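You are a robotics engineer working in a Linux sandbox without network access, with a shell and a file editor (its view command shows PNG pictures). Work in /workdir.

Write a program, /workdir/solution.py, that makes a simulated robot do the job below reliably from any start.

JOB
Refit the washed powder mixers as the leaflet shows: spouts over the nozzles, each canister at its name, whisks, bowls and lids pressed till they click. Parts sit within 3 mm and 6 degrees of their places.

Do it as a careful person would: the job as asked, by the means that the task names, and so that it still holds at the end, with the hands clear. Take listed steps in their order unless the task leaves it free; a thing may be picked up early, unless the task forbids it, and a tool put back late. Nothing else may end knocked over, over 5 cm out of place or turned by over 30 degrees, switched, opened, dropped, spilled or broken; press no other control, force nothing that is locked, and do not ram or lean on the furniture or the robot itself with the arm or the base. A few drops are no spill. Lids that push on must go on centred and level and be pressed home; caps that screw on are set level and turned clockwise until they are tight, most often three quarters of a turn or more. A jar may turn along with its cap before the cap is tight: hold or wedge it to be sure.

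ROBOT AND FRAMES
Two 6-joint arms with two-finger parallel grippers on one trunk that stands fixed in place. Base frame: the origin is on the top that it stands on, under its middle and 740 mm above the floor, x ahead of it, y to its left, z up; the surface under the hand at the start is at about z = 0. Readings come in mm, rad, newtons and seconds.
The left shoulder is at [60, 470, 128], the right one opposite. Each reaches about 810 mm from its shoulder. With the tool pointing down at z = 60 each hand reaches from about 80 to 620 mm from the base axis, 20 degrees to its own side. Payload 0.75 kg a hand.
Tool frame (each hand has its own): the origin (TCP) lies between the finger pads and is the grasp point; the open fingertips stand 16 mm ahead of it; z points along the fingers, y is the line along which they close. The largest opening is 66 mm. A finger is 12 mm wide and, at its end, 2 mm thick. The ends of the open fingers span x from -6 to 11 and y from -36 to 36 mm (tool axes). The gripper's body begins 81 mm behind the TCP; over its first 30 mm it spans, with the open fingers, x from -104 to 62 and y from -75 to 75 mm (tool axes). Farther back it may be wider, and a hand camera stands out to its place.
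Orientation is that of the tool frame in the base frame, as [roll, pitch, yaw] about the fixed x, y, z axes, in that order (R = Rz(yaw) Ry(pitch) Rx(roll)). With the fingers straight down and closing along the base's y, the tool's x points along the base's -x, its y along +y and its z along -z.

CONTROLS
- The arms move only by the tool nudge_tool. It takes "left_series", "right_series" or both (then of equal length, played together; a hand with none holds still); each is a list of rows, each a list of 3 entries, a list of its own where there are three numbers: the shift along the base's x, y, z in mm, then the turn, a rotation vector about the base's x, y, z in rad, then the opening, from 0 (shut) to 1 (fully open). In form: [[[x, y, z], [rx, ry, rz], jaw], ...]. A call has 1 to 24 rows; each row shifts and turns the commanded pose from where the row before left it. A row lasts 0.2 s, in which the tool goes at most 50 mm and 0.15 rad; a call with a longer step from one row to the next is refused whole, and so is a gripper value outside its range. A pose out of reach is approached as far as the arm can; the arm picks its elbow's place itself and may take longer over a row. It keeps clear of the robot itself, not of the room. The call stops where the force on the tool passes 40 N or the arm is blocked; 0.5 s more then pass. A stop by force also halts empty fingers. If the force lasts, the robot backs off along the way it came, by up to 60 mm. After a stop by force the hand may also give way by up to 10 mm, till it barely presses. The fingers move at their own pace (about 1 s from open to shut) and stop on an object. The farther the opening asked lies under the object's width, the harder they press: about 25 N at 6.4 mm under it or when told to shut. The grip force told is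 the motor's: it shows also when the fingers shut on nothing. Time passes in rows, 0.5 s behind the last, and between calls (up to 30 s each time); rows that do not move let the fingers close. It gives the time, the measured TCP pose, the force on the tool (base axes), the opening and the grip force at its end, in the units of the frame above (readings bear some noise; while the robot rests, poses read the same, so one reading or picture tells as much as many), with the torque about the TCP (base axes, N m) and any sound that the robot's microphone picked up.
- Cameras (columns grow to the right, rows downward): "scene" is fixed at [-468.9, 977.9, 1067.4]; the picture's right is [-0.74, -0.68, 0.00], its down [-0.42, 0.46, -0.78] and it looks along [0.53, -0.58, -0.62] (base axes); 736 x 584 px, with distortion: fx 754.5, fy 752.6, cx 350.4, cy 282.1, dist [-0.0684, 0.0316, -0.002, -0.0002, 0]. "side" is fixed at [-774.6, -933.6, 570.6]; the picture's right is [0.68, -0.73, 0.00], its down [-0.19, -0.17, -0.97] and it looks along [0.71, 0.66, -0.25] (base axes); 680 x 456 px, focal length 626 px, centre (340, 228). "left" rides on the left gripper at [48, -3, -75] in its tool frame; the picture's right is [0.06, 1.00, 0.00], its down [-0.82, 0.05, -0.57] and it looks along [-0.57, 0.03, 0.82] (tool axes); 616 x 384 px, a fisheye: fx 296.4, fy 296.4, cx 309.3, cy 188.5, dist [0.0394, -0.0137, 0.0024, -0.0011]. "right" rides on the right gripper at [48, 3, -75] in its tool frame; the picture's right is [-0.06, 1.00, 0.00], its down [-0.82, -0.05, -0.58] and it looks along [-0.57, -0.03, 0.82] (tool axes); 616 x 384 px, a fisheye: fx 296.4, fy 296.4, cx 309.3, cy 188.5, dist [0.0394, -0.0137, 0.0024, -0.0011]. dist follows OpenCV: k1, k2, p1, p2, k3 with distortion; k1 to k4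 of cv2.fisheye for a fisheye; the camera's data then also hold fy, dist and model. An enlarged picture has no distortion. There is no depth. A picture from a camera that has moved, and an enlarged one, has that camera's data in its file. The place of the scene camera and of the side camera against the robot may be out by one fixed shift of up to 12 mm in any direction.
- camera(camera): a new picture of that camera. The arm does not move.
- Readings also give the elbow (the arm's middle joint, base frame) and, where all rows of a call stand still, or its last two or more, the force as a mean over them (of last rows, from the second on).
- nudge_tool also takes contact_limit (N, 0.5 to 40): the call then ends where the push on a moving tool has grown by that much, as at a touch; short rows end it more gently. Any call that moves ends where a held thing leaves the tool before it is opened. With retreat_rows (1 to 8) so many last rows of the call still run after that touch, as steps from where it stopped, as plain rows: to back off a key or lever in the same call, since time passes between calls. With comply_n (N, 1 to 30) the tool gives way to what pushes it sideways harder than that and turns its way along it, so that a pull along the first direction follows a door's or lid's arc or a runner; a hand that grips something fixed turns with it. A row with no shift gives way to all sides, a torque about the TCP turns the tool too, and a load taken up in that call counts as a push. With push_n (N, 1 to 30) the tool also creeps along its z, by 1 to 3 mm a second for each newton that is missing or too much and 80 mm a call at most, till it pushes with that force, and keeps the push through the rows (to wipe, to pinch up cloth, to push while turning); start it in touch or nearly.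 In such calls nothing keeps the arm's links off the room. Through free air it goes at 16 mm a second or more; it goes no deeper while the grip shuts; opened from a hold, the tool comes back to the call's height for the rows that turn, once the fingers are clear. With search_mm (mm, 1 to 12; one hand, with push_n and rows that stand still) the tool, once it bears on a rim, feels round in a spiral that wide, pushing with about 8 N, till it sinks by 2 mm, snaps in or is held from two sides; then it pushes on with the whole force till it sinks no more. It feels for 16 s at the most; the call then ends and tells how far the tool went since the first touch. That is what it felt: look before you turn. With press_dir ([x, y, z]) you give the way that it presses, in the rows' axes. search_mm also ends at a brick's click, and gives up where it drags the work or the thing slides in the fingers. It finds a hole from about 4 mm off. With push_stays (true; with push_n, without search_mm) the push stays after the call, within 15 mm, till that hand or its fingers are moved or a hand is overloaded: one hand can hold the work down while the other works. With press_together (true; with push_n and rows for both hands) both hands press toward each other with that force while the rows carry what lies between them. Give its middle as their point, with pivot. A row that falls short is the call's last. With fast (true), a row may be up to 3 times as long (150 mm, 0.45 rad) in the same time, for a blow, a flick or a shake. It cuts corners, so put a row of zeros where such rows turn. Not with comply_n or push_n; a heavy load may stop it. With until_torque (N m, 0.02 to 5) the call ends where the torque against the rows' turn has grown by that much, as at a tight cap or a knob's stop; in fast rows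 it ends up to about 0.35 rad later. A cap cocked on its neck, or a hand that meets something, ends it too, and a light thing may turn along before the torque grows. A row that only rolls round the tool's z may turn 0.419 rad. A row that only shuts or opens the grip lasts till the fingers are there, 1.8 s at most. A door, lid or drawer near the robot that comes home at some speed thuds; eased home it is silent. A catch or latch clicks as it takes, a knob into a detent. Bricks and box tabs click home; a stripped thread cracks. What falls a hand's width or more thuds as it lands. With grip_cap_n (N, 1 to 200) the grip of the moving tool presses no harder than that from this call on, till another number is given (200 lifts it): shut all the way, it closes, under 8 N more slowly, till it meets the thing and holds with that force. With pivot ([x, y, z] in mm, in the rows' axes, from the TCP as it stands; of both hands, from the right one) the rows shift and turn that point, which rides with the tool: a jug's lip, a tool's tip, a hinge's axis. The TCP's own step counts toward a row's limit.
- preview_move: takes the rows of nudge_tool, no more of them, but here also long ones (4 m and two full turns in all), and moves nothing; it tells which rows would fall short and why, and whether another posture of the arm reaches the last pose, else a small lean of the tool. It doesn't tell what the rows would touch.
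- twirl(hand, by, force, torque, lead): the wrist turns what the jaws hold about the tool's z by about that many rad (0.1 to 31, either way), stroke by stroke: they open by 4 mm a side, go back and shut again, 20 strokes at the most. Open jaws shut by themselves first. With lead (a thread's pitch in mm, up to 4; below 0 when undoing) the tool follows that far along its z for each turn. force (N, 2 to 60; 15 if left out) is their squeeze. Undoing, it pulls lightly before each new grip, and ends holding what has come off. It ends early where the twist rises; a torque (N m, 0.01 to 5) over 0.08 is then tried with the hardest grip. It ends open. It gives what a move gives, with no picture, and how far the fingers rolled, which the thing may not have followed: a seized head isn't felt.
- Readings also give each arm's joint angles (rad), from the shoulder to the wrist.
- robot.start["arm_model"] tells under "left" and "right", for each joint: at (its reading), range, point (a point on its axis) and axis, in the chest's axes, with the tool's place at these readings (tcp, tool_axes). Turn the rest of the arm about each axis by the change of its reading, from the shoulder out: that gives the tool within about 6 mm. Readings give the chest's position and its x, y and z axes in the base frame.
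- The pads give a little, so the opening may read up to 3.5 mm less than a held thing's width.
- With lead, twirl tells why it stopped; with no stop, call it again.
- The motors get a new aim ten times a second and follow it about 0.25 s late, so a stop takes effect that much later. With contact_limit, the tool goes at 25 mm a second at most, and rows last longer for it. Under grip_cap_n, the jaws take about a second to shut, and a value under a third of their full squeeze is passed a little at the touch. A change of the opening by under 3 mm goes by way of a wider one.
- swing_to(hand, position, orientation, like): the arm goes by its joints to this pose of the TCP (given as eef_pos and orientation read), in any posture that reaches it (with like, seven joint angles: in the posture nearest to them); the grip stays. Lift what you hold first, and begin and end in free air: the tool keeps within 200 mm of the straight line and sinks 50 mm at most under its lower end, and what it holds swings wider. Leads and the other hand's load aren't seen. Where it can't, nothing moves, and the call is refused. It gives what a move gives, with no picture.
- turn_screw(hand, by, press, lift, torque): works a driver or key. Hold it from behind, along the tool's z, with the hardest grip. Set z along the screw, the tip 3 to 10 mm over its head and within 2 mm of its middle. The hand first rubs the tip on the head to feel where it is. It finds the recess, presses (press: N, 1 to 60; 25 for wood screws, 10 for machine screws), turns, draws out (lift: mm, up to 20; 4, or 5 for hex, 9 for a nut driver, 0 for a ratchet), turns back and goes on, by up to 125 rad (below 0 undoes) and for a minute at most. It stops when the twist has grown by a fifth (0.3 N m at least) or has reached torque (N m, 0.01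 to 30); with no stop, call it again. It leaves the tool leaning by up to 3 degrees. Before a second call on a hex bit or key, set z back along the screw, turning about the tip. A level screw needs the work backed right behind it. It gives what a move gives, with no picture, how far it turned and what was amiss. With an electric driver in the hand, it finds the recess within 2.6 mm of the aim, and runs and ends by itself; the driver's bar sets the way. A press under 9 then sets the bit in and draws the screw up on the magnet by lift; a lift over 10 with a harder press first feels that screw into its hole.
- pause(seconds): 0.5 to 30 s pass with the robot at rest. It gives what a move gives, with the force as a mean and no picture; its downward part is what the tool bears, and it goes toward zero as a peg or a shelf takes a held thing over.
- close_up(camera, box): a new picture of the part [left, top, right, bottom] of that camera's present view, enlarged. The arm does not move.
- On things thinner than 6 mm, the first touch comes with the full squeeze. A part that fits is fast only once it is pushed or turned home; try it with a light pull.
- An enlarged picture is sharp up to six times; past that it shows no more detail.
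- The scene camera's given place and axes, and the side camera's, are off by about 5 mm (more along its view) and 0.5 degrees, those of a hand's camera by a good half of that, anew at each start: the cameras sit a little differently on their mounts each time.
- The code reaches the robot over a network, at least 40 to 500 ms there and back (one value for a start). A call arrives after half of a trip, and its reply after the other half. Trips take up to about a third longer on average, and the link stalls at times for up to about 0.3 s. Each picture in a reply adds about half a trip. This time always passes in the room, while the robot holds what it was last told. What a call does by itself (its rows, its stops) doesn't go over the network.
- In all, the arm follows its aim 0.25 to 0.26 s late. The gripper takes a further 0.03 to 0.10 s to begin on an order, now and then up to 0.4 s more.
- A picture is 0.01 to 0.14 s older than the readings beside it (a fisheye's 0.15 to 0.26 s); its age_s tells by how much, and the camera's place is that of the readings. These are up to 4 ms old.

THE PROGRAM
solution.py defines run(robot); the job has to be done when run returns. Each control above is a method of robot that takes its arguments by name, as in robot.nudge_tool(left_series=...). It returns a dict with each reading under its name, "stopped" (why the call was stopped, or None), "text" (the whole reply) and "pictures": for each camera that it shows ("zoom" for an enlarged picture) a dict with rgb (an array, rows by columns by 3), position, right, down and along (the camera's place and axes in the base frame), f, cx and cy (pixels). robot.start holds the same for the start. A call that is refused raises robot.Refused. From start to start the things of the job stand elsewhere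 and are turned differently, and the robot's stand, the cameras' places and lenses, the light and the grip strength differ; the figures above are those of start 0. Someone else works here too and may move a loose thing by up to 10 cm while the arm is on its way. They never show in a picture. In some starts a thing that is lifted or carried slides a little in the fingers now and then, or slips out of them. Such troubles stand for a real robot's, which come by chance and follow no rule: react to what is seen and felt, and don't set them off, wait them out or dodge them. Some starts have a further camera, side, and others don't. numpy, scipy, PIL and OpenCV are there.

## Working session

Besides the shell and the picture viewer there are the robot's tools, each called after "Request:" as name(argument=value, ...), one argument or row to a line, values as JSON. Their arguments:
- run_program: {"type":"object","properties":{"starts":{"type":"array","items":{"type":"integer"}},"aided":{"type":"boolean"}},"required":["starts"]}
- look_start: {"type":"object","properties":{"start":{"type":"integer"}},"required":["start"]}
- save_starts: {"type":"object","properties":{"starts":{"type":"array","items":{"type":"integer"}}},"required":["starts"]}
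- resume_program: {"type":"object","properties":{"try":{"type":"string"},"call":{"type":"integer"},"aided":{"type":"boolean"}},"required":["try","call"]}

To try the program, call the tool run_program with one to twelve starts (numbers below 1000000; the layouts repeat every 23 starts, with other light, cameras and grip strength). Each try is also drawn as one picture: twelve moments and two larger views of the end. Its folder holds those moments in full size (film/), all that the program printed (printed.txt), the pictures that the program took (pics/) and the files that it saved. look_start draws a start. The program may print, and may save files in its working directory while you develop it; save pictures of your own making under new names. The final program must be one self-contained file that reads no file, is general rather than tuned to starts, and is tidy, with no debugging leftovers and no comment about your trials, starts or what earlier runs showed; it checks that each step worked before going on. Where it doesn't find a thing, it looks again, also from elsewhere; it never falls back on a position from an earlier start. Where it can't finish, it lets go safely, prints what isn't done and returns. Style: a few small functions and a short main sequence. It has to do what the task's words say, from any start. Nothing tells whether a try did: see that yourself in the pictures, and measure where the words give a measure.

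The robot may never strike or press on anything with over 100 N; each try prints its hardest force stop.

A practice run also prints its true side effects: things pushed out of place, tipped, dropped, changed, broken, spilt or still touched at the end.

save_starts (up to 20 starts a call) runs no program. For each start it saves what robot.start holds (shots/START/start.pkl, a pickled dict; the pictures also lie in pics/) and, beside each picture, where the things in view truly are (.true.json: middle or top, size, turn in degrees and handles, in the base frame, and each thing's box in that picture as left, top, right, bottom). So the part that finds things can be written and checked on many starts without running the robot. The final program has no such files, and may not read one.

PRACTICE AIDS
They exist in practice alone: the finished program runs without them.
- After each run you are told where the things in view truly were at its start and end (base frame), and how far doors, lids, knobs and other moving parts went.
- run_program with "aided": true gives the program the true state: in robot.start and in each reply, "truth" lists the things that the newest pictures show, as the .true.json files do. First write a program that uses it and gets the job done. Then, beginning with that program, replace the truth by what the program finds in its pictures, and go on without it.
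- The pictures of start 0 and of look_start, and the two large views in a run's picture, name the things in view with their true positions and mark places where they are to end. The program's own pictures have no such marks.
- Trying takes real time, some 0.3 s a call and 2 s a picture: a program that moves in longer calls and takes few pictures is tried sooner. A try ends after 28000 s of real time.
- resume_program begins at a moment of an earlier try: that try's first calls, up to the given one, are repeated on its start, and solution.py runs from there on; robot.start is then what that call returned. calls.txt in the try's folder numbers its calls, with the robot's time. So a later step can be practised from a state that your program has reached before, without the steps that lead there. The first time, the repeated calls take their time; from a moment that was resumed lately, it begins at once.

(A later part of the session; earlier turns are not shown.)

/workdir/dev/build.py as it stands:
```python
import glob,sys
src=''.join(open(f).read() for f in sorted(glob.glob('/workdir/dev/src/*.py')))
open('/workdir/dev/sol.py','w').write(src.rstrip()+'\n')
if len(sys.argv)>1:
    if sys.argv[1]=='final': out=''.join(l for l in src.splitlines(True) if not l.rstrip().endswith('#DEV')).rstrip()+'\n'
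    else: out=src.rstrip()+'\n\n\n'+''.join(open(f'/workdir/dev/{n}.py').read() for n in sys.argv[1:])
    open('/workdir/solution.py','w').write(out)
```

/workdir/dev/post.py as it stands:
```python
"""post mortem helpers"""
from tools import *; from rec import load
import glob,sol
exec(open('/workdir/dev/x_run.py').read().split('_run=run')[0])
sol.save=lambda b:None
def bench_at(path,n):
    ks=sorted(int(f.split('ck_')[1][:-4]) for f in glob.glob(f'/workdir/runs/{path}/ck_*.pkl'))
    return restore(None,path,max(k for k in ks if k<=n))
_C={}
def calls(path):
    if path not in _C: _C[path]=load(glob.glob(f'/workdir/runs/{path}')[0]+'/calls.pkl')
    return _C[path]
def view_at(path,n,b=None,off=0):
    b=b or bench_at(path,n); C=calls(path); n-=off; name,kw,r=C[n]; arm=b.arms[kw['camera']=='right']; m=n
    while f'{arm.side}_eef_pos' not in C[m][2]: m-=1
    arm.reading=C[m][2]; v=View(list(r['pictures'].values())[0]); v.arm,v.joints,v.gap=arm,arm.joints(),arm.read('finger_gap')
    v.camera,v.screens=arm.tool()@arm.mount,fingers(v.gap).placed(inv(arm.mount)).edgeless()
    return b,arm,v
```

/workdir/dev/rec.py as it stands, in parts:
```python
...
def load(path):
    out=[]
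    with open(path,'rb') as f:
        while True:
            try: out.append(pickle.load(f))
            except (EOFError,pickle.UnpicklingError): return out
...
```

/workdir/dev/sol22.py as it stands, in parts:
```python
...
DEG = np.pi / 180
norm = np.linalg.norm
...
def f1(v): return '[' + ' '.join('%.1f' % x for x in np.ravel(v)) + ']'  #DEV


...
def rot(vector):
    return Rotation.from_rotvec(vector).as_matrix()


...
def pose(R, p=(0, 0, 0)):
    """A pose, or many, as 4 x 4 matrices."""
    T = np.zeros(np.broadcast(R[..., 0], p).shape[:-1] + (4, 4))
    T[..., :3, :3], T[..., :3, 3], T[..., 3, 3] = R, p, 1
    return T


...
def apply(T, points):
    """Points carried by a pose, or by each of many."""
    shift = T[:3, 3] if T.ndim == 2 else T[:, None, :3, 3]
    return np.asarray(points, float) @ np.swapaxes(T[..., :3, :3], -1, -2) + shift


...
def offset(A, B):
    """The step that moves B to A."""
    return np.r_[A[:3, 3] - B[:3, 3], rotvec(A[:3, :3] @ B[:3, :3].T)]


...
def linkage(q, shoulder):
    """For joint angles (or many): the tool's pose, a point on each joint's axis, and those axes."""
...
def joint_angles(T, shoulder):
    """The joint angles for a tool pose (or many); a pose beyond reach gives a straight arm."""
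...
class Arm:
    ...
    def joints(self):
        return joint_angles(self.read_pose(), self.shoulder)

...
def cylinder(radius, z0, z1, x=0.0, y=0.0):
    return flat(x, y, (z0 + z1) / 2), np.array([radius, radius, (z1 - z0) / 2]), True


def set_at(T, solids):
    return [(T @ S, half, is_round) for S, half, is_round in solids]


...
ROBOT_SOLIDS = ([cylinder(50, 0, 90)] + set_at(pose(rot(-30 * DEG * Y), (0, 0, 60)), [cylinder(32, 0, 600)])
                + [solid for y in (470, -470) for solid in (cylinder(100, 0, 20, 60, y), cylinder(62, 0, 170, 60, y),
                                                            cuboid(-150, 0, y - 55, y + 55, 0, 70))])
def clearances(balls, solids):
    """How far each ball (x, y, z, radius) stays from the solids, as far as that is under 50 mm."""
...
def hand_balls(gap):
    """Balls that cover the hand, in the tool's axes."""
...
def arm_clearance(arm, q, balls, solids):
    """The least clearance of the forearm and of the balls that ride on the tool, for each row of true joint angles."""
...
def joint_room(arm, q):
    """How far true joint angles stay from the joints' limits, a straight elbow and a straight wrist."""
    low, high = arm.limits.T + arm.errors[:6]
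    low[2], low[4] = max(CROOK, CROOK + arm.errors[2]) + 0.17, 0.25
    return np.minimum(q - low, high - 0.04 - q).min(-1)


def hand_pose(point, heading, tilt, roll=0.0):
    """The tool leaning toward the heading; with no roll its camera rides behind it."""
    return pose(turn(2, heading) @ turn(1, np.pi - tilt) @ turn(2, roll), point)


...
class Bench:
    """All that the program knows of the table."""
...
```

View /workdir/pics/a.png

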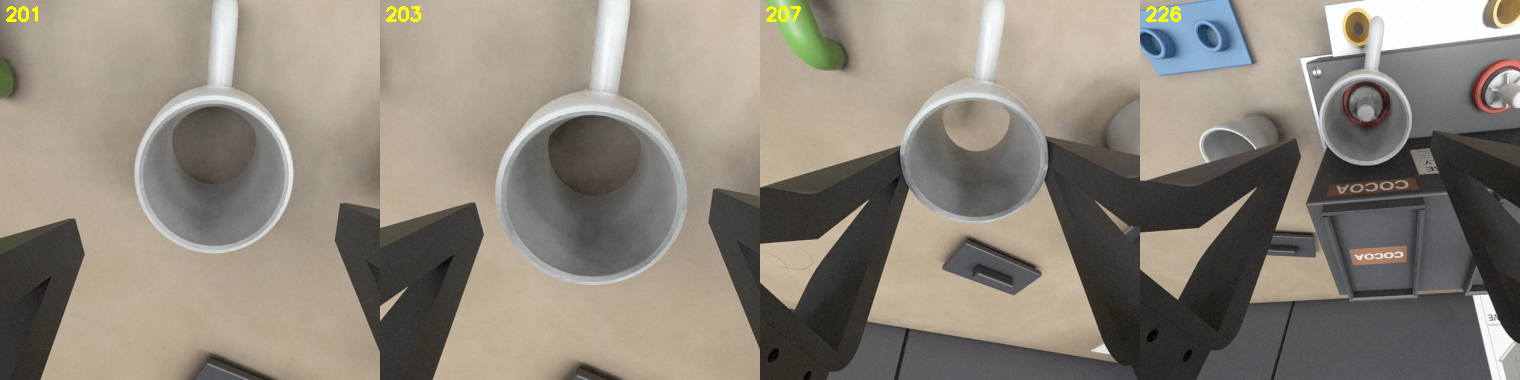

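```bash
cd /workdir; export OMP_NUM_THREADS=1 OPENBLAS_NUM_THREADS=1; cat > dev/t18.py <<'E'
from post import *
p=sys.argv[1]; C=calls(p); side=sys.argv[2]
for n in range(int(sys.argv[3]),int(sys.argv[4])):
    name,kw,r=C[n]
    if side+'_eef_pos' in r and name=='nudge_tool': print(n,len(kw.get(side+'_series',[])),f1(r[side+'_eef_pos']),'gap',r[side+'_finger_gap'],'t %.1f'%r['time'],(r['stopped'] or '')[:50],r.get('heard') or '')
E
python3 dev/t18.py 022_start27 left 41 47;  python3 dev/t18.py 022_start27 left 363 367; python3 dev/t18.py 022_start45 left 377 385;  python3 dev/t18.py 022_start45 right 513 523; sed -n '/TAKE cocoa canister left call 372/,/TAKE cocoa canister left call 393/p' runs/022_start45/log.txt | cut -c1-120;  sed -n '/TAKE lid right call 509/,/TAKE lid right call 526/p' runs/022_start45/log.txt | cut -c1-120
```

```text
41 12 [226.1 267.4 19.8] gap 58.0 t 107.5  
42 2 [224.1 266.8 18.9] gap 23.9 t 111.0  
43 13 [222.2 268.4 57.0] gap 23.7 t 114.2  
45 24 [134.3 185.9 416.1] gap 11.3 t 119.7 stopped in row 20 (left hand): the held thing left thud
46 2 [136.4 186.4 415.4] gap 0.0 t 120.7  
363 11 [215.0 316.1 83.5] gap 66.0 t 847.8  
364 2 [214.8 316.2 83.1] gap 55.2 t 849.2  
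365 12 [224.9 307.0 115.3] gap 14.0 t 852.9 stopped in row 12 (left hand): the held thing left 
366 2 [224.9 307.0 115.3] gap 0.0 t 853.9  
378 11 [326.1 512.1 85.7] gap 66.0 t 994.0  
379 8 [324.8 514.7 84.9] gap 66.0 t 996.5  
380 2 [325.3 513.8 84.8] gap 55.0 t 998.0  
381 13 [311.7 515.8 118.4] gap 55.0 t 1001.5  
383 2 [313.2 515.8 120.2] gap 0.0 t 1003.9 stopped in row 1 (left hand): the held thing left  
384 2 [312.6 516.5 119.8] gap 65.5 t 1006.0  
514 12 [424.4 -190.5 28.9] gap 31.0 t 1323.5  
515 2 [424.5 -190.0 28.6] gap 12.9 t 1325.2  
516 12 [435.5 -197.6 57.2] gap 0.0 t 1328.5  
518 2 [435.9 -197.5 57.7] gap 0.0 t 1330.2 stopped in row 1 (right hand): the held thing left 
519 2 [435.9 -197.5 57.5] gap 31.0 t 1331.8  
520 14 [447.2 -202.6 97.8] gap 31.0 t 1335.5  
521 12 [383.4 -190.4 247.7] gap 31.0 t 1338.8  
TAKE cocoa canister left call 372 cost 2.6 lean 30 width 55.8 direct True
  see cocoa canister 375 sup 0.71 1013 [2.5 -1.2 2.3 -0.6 -0.5 0.2]
  settle 24.6,-42.3/3.1 1.1,2.0/0.8
  see cocoa canister 377 sup 0.76 1011 [-0.3 0.5 0.6 0.0 -0.0 0.1]
  settle 10.7,-18.3/0.8 2.1,0.9/0.4 1.1,1.7/0.6
  gap 55.0 24.7 [0.5 0.4 1.8 -0.1 -0.3 -0.5]
  held 382 sup 0.78 986 [-1.3 0.1 -0.1 0.1 0.3 0.0] 2 gap 55.0
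  turn cost 1.5
  path room -10
Trying again: no clear way for the hand
    STOP 383 stopped in row 1 (left hand): the held thing left the tool; the commanded pose is now the measured one
  LOOKED FOR cocoa canister ('[329.0 514.5 -1.2]', '[-0.0 0.0 1.0]', np.float64(0.2134233557058512))
TAKE cocoa canister left call 393 cost 2.6 lean 30 width 55.8 direct True
TAKE lid right call 509 cost 1.5 lean 40 width 13.2 direct True
  see lid 511 sup 0.95 243 [-3.9 -6.7 1.2 -0.3 -0.2 0.3]
  settle 27.7,-17.6/2.1 0.7,-2.7/0.2
  see lid 513 sup 0.95 175 [0.0 0.5 -0.1 0.1 -0.2 -0.1]
  settle 13.6,-21.8/0.2 1.0,-0.3/0.3
  gap 12.9 24.8 [0.4 0.4 0.0 0.1 0.2 0.0]
Trying again: the lid is not in the fingers
    STOP 518 stopped in row 1 (right hand): the held thing left the tool; the commanded pose is now the measured one
  LOOKED FOR lid ('[425.5 -193.5 2.2]', '[0.0 -0.0 1.0]', np.float64(0.5253311413265395))
TAKE lid right call 526 cost 1.6 lean 40 width 13.2 direct True
```

```bash
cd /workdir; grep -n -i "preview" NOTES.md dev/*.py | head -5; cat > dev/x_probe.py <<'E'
import sys,pickle,time
def run(robot):
    out=open('log.txt','w',buffering=1); b=Bench(robot); R=[]; g=np.random.default_rng(int(robot.start['left_eef_pos'][0]*10))
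    for i in range(420):
        arm=b.arms[i%2]; sg=np.sign(arm.shoulder[1])
        while True:
            if i%4<2: a=g.uniform(-2.2,1.0)*sg; p=arm.shoulder*[1,1,0]+[np.cos(a)*(r:=g.uniform(90,260)),np.sin(a)*r,g.uniform(10,150)]
            else: a=g.uniform(-1.0,2.0)*sg; p=np.array([np.cos(a)*(r:=g.uniform(50,160)),np.sin(a)*r,g.uniform(10,200)])
            T=hand_pose(p,g.uniform(-np.pi,np.pi),g.uniform(0,55)*DEG,g.uniform(-np.pi,np.pi)); q=joint_angles(T,arm.shoulder)
            c=arm_clearance(arm,q[None],hand_balls(66),ROBOT_SOLIDS)[0]
            if joint_room(arm,q)>0.05 and -5<c<49: break
        q0=arm.joints(); mid=q.copy(); mid[1]=max(q[1]-0.1,0.2); mid[2]=1.0;  mid[4]=1.5; mid[0]=q[0]
        if i%4>=2: mid=q.copy(); mid[0]=q[0]+sg*0.6; mid[1]-=0.15
        path=np.vstack([np.linspace(q0,mid,11),np.linspace(mid,q,15)[1:]]); P=linkage(path,arm.shoulder)[0]
        rows=[[s[:3].tolist(),s[3:].tolist(),1.0] for s in [offset(y,x) for x,y in zip(P,P[1:])]]
        try: r=robot.preview_move(**{arm.side+'_series':rows})
        except robot.Refused as e: print('refused',e,file=out); continue
        R.append((arm.side,path,r['text']))
        if i<6: print(list(r),r['text'][:400],file=out)
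    pickle.dump(R,open('probe.pkl','wb'))
E
python3 dev/build.py x_probe
```

```text
(no output)
```

Request:
run_program(
  starts=[0,1],
)

```text
start 0: the program ran to its end; ended at 144 s after 420 calls; force stops 0; side effects: none; picture: runs/023_start0/film.png
truly, at the start (base frame, mm): bowl seal middle [393.0, 256.0, 5.0], turned -44.0 degrees; drink nozzle middle [77.0, -49.0, 17.0], turned -94.0 degrees; steam trap middle [176.0, 75.0, 10.0], turned 144.0 degrees; matcha canister middle [310.0, -399.0, 50.0], turned 59.0 degrees; bowl seal middle [230.0, 326.0, 5.0], turned -166.0 degrees; drink nozzle middle [246.0, -175.0, 25.0], turned -91.0 degrees; steam trap middle [56.0, 228.0, 10.0], turned 138.0 degrees; cocoa canister middle [352.0, 473.0, 50.0], turned 10.0 degrees; whisk wheel middle [246.0, 227.0, 13.0], turned 52.0 degrees; mixer bowl middle [351.0, -116.0, 31.0], turned 145.0 degrees; canister lid middle [523.0, -195.0, 14.0], turned 130.0 degrees; whisk wheel middle [523.0, 226.0, 13.0], turned 165.0 degrees; mixer bowl middle [366.0, -252.0, 31.0], turned -87.0 degrees; canister lid middle [465.0, 366.0, 14.0], turned -19.0 degrees; nozzle stand middle [246.0, -148.0, 11.0], turned -91.0 degrees
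truly, at the end (base frame, mm): bowl seal middle [393.0, 256.0, 5.0], turned -44.0 degrees; drink nozzle middle [77.0, -49.0, 17.0], turned -94.0 degrees; steam trap middle [176.0, 75.0, 10.0], turned 144.0 degrees; matcha canister middle [310.0, -399.0, 50.0], turned 59.0 degrees; bowl seal middle [230.0, 326.0, 5.0], turned -166.0 degrees; drink nozzle middle [246.0, -175.0, 25.0], turned -91.0 degrees; steam trap middle [56.0, 228.0, 10.0], turned 138.0 degrees; cocoa canister middle [352.0, 473.0, 50.0], turned 10.0 degrees; whisk wheel middle [246.0, 227.0, 13.0], turned 52.0 degrees; mixer bowl middle [351.0, -116.0, 31.0], turned 145.0 degrees; canister lid middle [523.0, -195.0, 14.0], turned 130.0 degrees; whisk wheel middle [523.0, 226.0, 13.0], turned 165.0 degrees; mixer bowl middle [366.0, -252.0, 31.0], turned -87.0 degrees; canister lid middle [465.0, 366.0, 14.0], turned -19.0 degrees; nozzle stand middle [246.0, -148.0, 11.0], turned -91.0 degrees

start 1: the program ran to its end; ended at 123 s after 420 calls; force stops 0; side effects: none; picture: runs/023_start1/film.png
truly, at the start (base frame, mm): bowl seal middle [294.0, 315.0, 5.0], turned -62.0 degrees; drink nozzle middle [327.0, -162.0, 21.0], turned -81.0 degrees; steam trap middle [514.0, 278.0, 10.0], turned 89.0 degrees; matcha canister middle [330.0, -487.0, 50.0], turned -122.0 degrees; bowl seal middle [436.0, 223.0, 5.0], turned 85.0 degrees; drink nozzle middle [235.0, -189.0, 25.0], turned -167.0 degrees; steam trap middle [64.0, 172.0, 10.0], turned 67.0 degrees; cocoa canister middle [442.0, 425.0, 50.0], turned -176.0 degrees; whisk wheel middle [324.0, 120.0, 13.0], turned -131.0 degrees; mixer bowl middle [366.0, -243.0, 31.0], turned -78.0 degrees; canister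 lid middle [575.0, -120.0, 14.0], turned -42.0 degrees; whisk wheel middle [552.0, 8.0, 13.0], turned 84.0 degrees; mixer bowl middle [345.0, -357.0, 31.0], turned -88.0 degrees; canister lid middle [535.0, 109.0, 14.0], turned -173.0 degrees; nozzle stand middle [213.0, -182.0, 11.0], turned -79.0 degrees
truly, at the end (base frame, mm): bowl seal middle [294.0, 315.0, 5.0], turned -62.0 degrees; drink nozzle middle [327.0, -162.0, 21.0], turned -81.0 degrees; steam trap middle [514.0, 278.0, 10.0], turned 89.0 degrees; matcha canister middle [330.0, -487.0, 50.0], turned -122.0 degrees; bowl seal middle [436.0, 223.0, 5.0], turned 85.0 degrees; drink nozzle middle [235.0, -189.0, 25.0], turned -167.0 degrees; steam trap middle [64.0, 172.0, 10.0], turned 67.0 degrees; cocoa canister middle [442.0, 425.0, 50.0], turned -176.0 degrees; whisk wheel middle [324.0, 120.0, 13.0], turned -131.0 degrees; mixer bowl middle [366.0, -243.0, 31.0], turned -78.0 degrees; canister lid middle [575.0, -120.0, 14.0], turned -42.0 degrees; whisk wheel middle [552.0, 8.0, 13.0], turned 84.0 degrees; mixer bowl middle [345.0, -357.0, 31.0], turned -88.0 degrees; canister lid middle [535.0, 109.0, 14.0], turned -173.0 degrees; nozzle stand middle [213.0, -182.0, 11.0], turned -79.0 degrees
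```

```bash
cd /workdir; export OMP_NUM_THREADS=1 OPENBLAS_NUM_THREADS=1; head -c 1300 runs/023_start0/log.txt; cat /tmp/p1.txt /tmp/p2.txt; python3 - <<'E'
import pickle,re,collections
R=sum([pickle.load(open(f'/workdir/runs/023_start{s}/probe.pkl','rb')) for s in (0,1)],[])
print(collections.Counter(re.sub(r'[\d.,]+','',r[2])[:110] for r in R).most_common(8))
E
```

```text
['stopped', 'text', 'every row is in reach', 'pictures'] every row is in reach
['stopped', 'text', 'right hand would fall short', 'pictures'] right hand would fall short: row 8, 9, 10, 11, 12, 13, 14, 15, 16, 17, 18, 19, 20, 21, 22, 23 (row 8: the arm would meet the robot's body; short by 41.0 mm and 0.07 rad; another posture of the arm reaches the last pose)
['stopped', 'text', 'every row is in reach', 'pictures'] every row is in reach
['stopped', 'text', 'every row is in reach', 'pictures'] every row is in reach
['stopped', 'text', 'every row is in reach', 'pictures'] every row is in reach
['stopped', 'text', 'every row is in reach', 'pictures'] every row is in reach
24 521 72 4
44 506 69 2
25 505 74 1
27 456 69 1
37 107 35 11
28 141 44 0
29 end End('end of log')
29 572 69 1
39 576 82 2
45 655 85 2
49 737 225 1
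31 681 202 0
42 687 201 1
[('every row is in reach', 662), ("right hand would fall short: row  (row : the arm would meet the robot's body; short by  mm and  rad; no clear ", 48), ("left hand would fall short: row  (row : the arm would meet the robot's body; short by  mm and  rad; no clear p", 40), ("right hand would fall short: row   (row : the arm would meet the robot's body; short by  mm and  rad; no clear", 9), ("right hand would fall short: row                 (row : the arm would meet the robot's body; short by  mm and ", 7), ("left hand would fall short: row                (row : the arm would meet the robot's body; short by  mm and  r", 7), ("left hand would fall short: row                 (row : the arm would meet the robot's body; short by  mm and  ", 4), ("left hand would fall short: row              (row : the arm would meet the robot's body; short by  mm and  rad", 4)]
```

```bash
cd /workdir; export OMP_NUM_THREADS=1 OPENBLAS_NUM_THREADS=1; cat > dev/t19.py <<'E'
from tools import *
import re
R=sum([pickle.load(open(f'/workdir/runs/023_start{s}/probe.pkl','rb')) for s in (0,1)],[])
Q=[];Y=[];SH=[];SG=[]
for side,path,t in R:
    m=re.search(r'\(row (\d+): the arm would meet.*?short by ([\d.]+)',t); sg=1 if side=='left' else -1
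    if m: k=int(m[1]); Q+=list(path[max(1,k-3):k+1]); n=k+1-max(1,k-3); Y+=[0]*(n-1)+[1]; SH+=[0]*(n-1)+[float(m[2])]; SG+=[sg]*n
    elif 'every' in t: Q+=list(path[-3:]); Y+=[0]*3; SH+=[0]*3; SG+=[sg]*3
Q,Y,SH,SG=map(np.array,(Q,Y,SH,SG)); S=np.c_[60+0*SG,470*SG,128+0*SG]
T,P,_=linkage(Q,S); print(len(Q),Y.sum())
if __name__=='__main__':
  class A: pass
  C=np.zeros(len(Q))
  for sg in (1,-1):
    a=A(); a.shoulder=np.array([60,470*sg,128]); C[SG==sg]=arm_clearance(a,Q[SG==sg],hand_balls(66),ROBOT_SOLIDS)
  tip=T[:,:3,3]; own=norm((tip-S)[:,:2],axis=1)<290
  for name,m in (('own',own),('trunk',~own)):
    print(name,'bad',np.histogram(C[m&(Y==1)],[-99,0,5,10,15,20,30,40,99])[0],'ok',np.histogram(C[m&(Y==0)],[-99,0,5,10,15,20,30,40,99])[0])
  for i in np.nonzero(Y&(C>12))[0][::3][:26]:
    w=P[i,3]-S[i]; print('c %.0f sh %.0f'%(C[i],SH[i]),'tip',f1(tip[i]*[1,SG[i],1]),'wrist r %.0f z %.0f'%(norm(w[:2]),P[i,3,2]),'tip r %.0f'%norm((tip-S)[i,:2]),np.round(Q[i,1:],1))
E
python3 dev/t19.py
```

```text
2698 178
own bad [ 8 15  6  5 13  9  3  0] ok [ 24  23  27  34  49 131 128 602]
trunk bad [15 14  6 15 11 18 14 26] ok [ 37  66  72  86  96 205 242 698]
c 15 sh 41 tip [-64.3 22.7 326.3] wrist r 396 z 514 tip r 464 [ 0.2  1.  -0.   1.6  1.1]
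c 50 sh 14 tip [333.9 50.0 220.0] wrist r 515 z 410 tip r 501 [ 0.6  0.7 -0.3  1.9 -3. ]
c 17 sh 57 tip [-51.3 17.5 351.7] wrist r 396 z 514 tip r 466 [ 0.2  1.  -0.5  1.6  0.6]
c 50 sh 22 tip [-31.0 -0.1 332.3] wrist r 402 z 517 tip r 479 [ 0.2  1.  -0.   1.5  1. ]
c 28 sh 11 tip [-59.0 15.0 324.9] wrist r 410 z 512 tip r 470 [ 0.2  1.   0.2  1.6 -1.9]
c 23 sh 25 tip [-58.0 19.7 317.6] wrist r 415 z 509 tip r 466 [0.3 1.  0.1 1.7 0.3]
c 23 sh 40 tip [-84.0 9.0 338.9] wrist r 398 z 519 tip r 483 [ 0.2  1.   0.1  1.5 -1.6]
c 32 sh 6 tip [206.8 499.3 59.3] wrist r 211 z 242 tip r 150 [-0.3  2.5 -0.2  1.2 -0.4]
c 39 sh 22 tip [-39.0 1.5 332.3] wrist r 402 z 517 tip r 479 [ 0.2  1.   0.   1.5 -0.9]
c 17 sh 11 tip [190.9 536.2 38.9] wrist r 269 z 178 tip r 147 [ 0.1  2.4 -0.3  1.4 -0.4]
c 13 sh 19 tip [67.5 47.5 192.2] wrist r 512 z 330 tip r 423 [ 0.6  1.1 -0.6  2.1  1.9]
c 48 sh 20 tip [-2.5 14.1 288.2] wrist r 407 z 472 tip r 460 [ 0.2  1.2 -0.3  1.5  2.4]
c 20 sh 22 tip [130.6 563.4 82.4] wrist r 216 z 244 tip r 117 [-0.3  2.5 -0.2  1.5 -0.3]
c 20 sh 11 tip [7.2 77.8 179.3] wrist r 428 z 375 tip r 396 [ 0.2  1.4  0.1  1.6 -0.5]
c 21 sh 28 tip [-44.2 26.1 333.2] wrist r 395 z 511 tip r 456 [ 0.2  1.1 -0.4  1.6  0.2]
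c 33 sh 33 tip [-39.6 9.8 334.3] wrist r 410 z 512 tip r 471 [ 0.2  1.   0.4  1.6 -2.3]
c 30 sh 26 tip [-43.7 7.7 332.9] wrist r 397 z 516 tip r 474 [0.2 1.  0.1 1.5 0.5]
c 28 sh 17 tip [-48.6 8.1 326.6] wrist r 406 z 514 tip r 475 [0.2 1.  0.  1.6 0.4]
c 50 sh 10 tip [-37.4 1.0 335.2] wrist r 402 z 517 tip r 479 [ 0.2  1.   0.2  1.5 -1.3]
c 26 sh 4 tip [-44.4 123.2 197.4] wrist r 362 z 397 tip r 362 [ 0.   1.7 -0.   1.5  0.3]
c 34 sh 4 tip [208.5 497.0 79.2] wrist r 203 z 272 tip r 151 [-0.4  2.5  0.   1.3 -1.6]
c 50 sh 17 tip [14.4 3.6 395.0] wrist r 391 z 520 tip r 469 [ 0.2  1.  -0.8  1.5 -0.3]
c 16 sh 12 tip [160.1 539.3 105.1] wrist r 181 z 269 tip r 122 [-0.4  2.6  0.4  1.5 -0.3]
c 34 sh 19 tip [27.3 35.5 240.2] wrist r 409 z 410 tip r 436 [ 0.2  1.4 -0.5  1.5  1.5]
c 49 sh 9 tip [-34.7 19.9 339.0] wrist r 383 z 523 tip r 460 [0.1 1.1 0.  1.5 2.3]
c 29 sh 29 tip [-50.4 29.9 347.2] wrist r 384 z 520 tip r 454 [ 0.1  1.1 -0.4  1.6  1.3]
```

```bash
cd /workdir; export OMP_NUM_THREADS=1 OPENBLAS_NUM_THREADS=1; cat > dev/t20.py <<'E'
from t19 import *
from scipy.optimize import minimize
tip=T[:,:3,3]; own=norm((tip-S)[:,:2],axis=1)<290
keep=~((tip[:,0]>200)&~own)
def segd(P,a,b):
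    t=np.clip(np.sum((P-a)*(b-a),-1)/np.sum((b-a)**2,-1),0,1); return norm(P-(a+t[...,None]*(b-a)),axis=-1)
# hand: a few free balls, mirrored in y; obstacles: capsules
def hand(p):
    B=p.reshape(-1,4); B=np.vstack([B,B*[1,-1,1,1]]); return apply(T,B[:,:3]),B[:,3]
H0=np.array([(0,30,0,15),(0,40,-50,25),(0,55,-96,25),(50,0,-80,22),(-80,5,-116,35),(0,0,-160,45)],float).ravel()
def clear(p):
    Pp,r=hand(p[:24]); s=S[:,None]*[1,1,0]; R,z1,z0,R2,x0,x1,zt,R3,hx,hz,R4=p[24:]
    a=segd(Pp,s+[0,0,z0],s+[0,0,z1])-R-r
    b=segd(Pp,np.array([x0,0,60.]),np.array([x1,0,360.]))-R2-r
    c=segd(Pp,np.array([0,0,0.]),np.array([0,0,zt]))-R3-r
    d=norm(Pp-[hx,0,hz],axis=-1)-R4-r
    return np.stack([a.min(1),b.min(1),c.min(1),d.min(1)],1)
p0=np.r_[H0,80,130,0,45,0,-173,70,60,-100,400,30]
sig=np.r_[[8]*24,20,40,30,20,30,40,40,20,100,100,40]
def loss(x):
    c=clear(p0+x*sig).min(1); return np.sum((np.logaddexp(0,np.where(Y,c,-c)/3)*np.where(Y,4,1))[keep])+0.5*x@x
r=minimize(loss,0*p0,method='L-BFGS-B',options=dict(maxiter=120)); p=p0+r.x*sig; print(r.fun); print(np.round(p[:24].reshape(-1,4))); print(np.round(p[24:]))
c=clear(p); w=c.argmin(1); c=c.min(1)
for k in range(4):
    m=keep&(w==k); print(k,'bad',np.histogram(c[m&(Y==1)],[-99,-5,0,5,10,20,999])[0],'ok',np.histogram(c[m&(Y==0)],[-99,-10,-5,0,5,10,20,999])[0])
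E
python3 dev/t20.py
```

```text
2698 178
410.02096975013393
[[  -1.   28.   -1.   20.]
 [   4.   39.  -51.   37.]
 [  -8.   60.  -95.   24.]
 [  51.    0.  -90.   18.]
 [ -92.    6. -125.   26.]
 [   4.    0. -165.   44.]]
[ 124.    7.    0.   17.   15.  -96.   12.   50. -169.  448.   60.]
0 bad [46  6  7  0  0  0] ok [  5   9   9  17  23  65 892]
1 bad [68 14  0  1  0  1] ok [  0   4  26  43  56 156 905]
2 bad [1 0 0 0 0 0] ok [  0   0   0   1   2  15 194]
3 bad [25  3  0  0  0  0] ok [ 0  2  0  5  1  4 25]
```

```bash
cd /workdir; export OMP_NUM_THREADS=1 OPENBLAS_NUM_THREADS=1; cat > dev/t20.py <<'E'
from t19 import *
from scipy.optimize import minimize
tip=T[:,:3,3]; own=norm((tip-S)[:,:2],axis=1)<290
keep=~((tip[:,0]>200)&~own)
B=hand_balls(66); BB=np.concatenate([apply(T,B[:,:3]),np.broadcast_to(B[:,3:],(len(T),len(B),1))],-1)
def S_own(p): return [s for y in (470,-470) for s in (cylinder(p[0],0,p[1],60,y),cylinder(p[2],0,p[3],60,y),cylinder(p[4],0,170,60,y))]
def S_mast(p): return [cylinder(50,0,90),cylinder(p[4],p[5],600,p[3])]+set_at(pose(rot(-p[0]*DEG*np.eye(3)[1]),(p[1],0,60)),[cylinder(p[2],0,450)])
for f,p0,sig,m in ((S_own,[135,50,110,95,75],[10,20,10,20,10],own),(S_mast,[20,15,36,-169,80,370],[3,10,10,30,20,30],keep&~own)):
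    b,y=BB[m],Y[m]
    def loss(x):
        c=clearances(b,f(p0+x*sig)).min(1); return np.sum(np.logaddexp(0,np.where(y,c,-c)/3)*np.where(y,4,1))+0.5*x@x
    r=minimize(loss,np.zeros(len(p0)),method='Powell',options=dict(maxfev=500,xtol=.05)); p=p0+r.x*sig; c=clearances(b,f(p)).min(1)
    print(np.round(p),'bad',np.histogram(c[y==1],[-99,-5,0,5,10,20,999])[0],'ok',np.histogram(c[y==0],[-99,-10,-5,0,5,10,20,999])[0])
E
python3 dev/t20.py
```

```text
2698 178
[130.  19. 113.  80.  51.] bad [44 13  2  0  0  0] ok [  2   1  16  26  37  74 862]
[  20.   10.   18. -181.   65.  386.] bad [83 22  6  0  1  1] ok [   8    8   39   71   80  221 1014]
```

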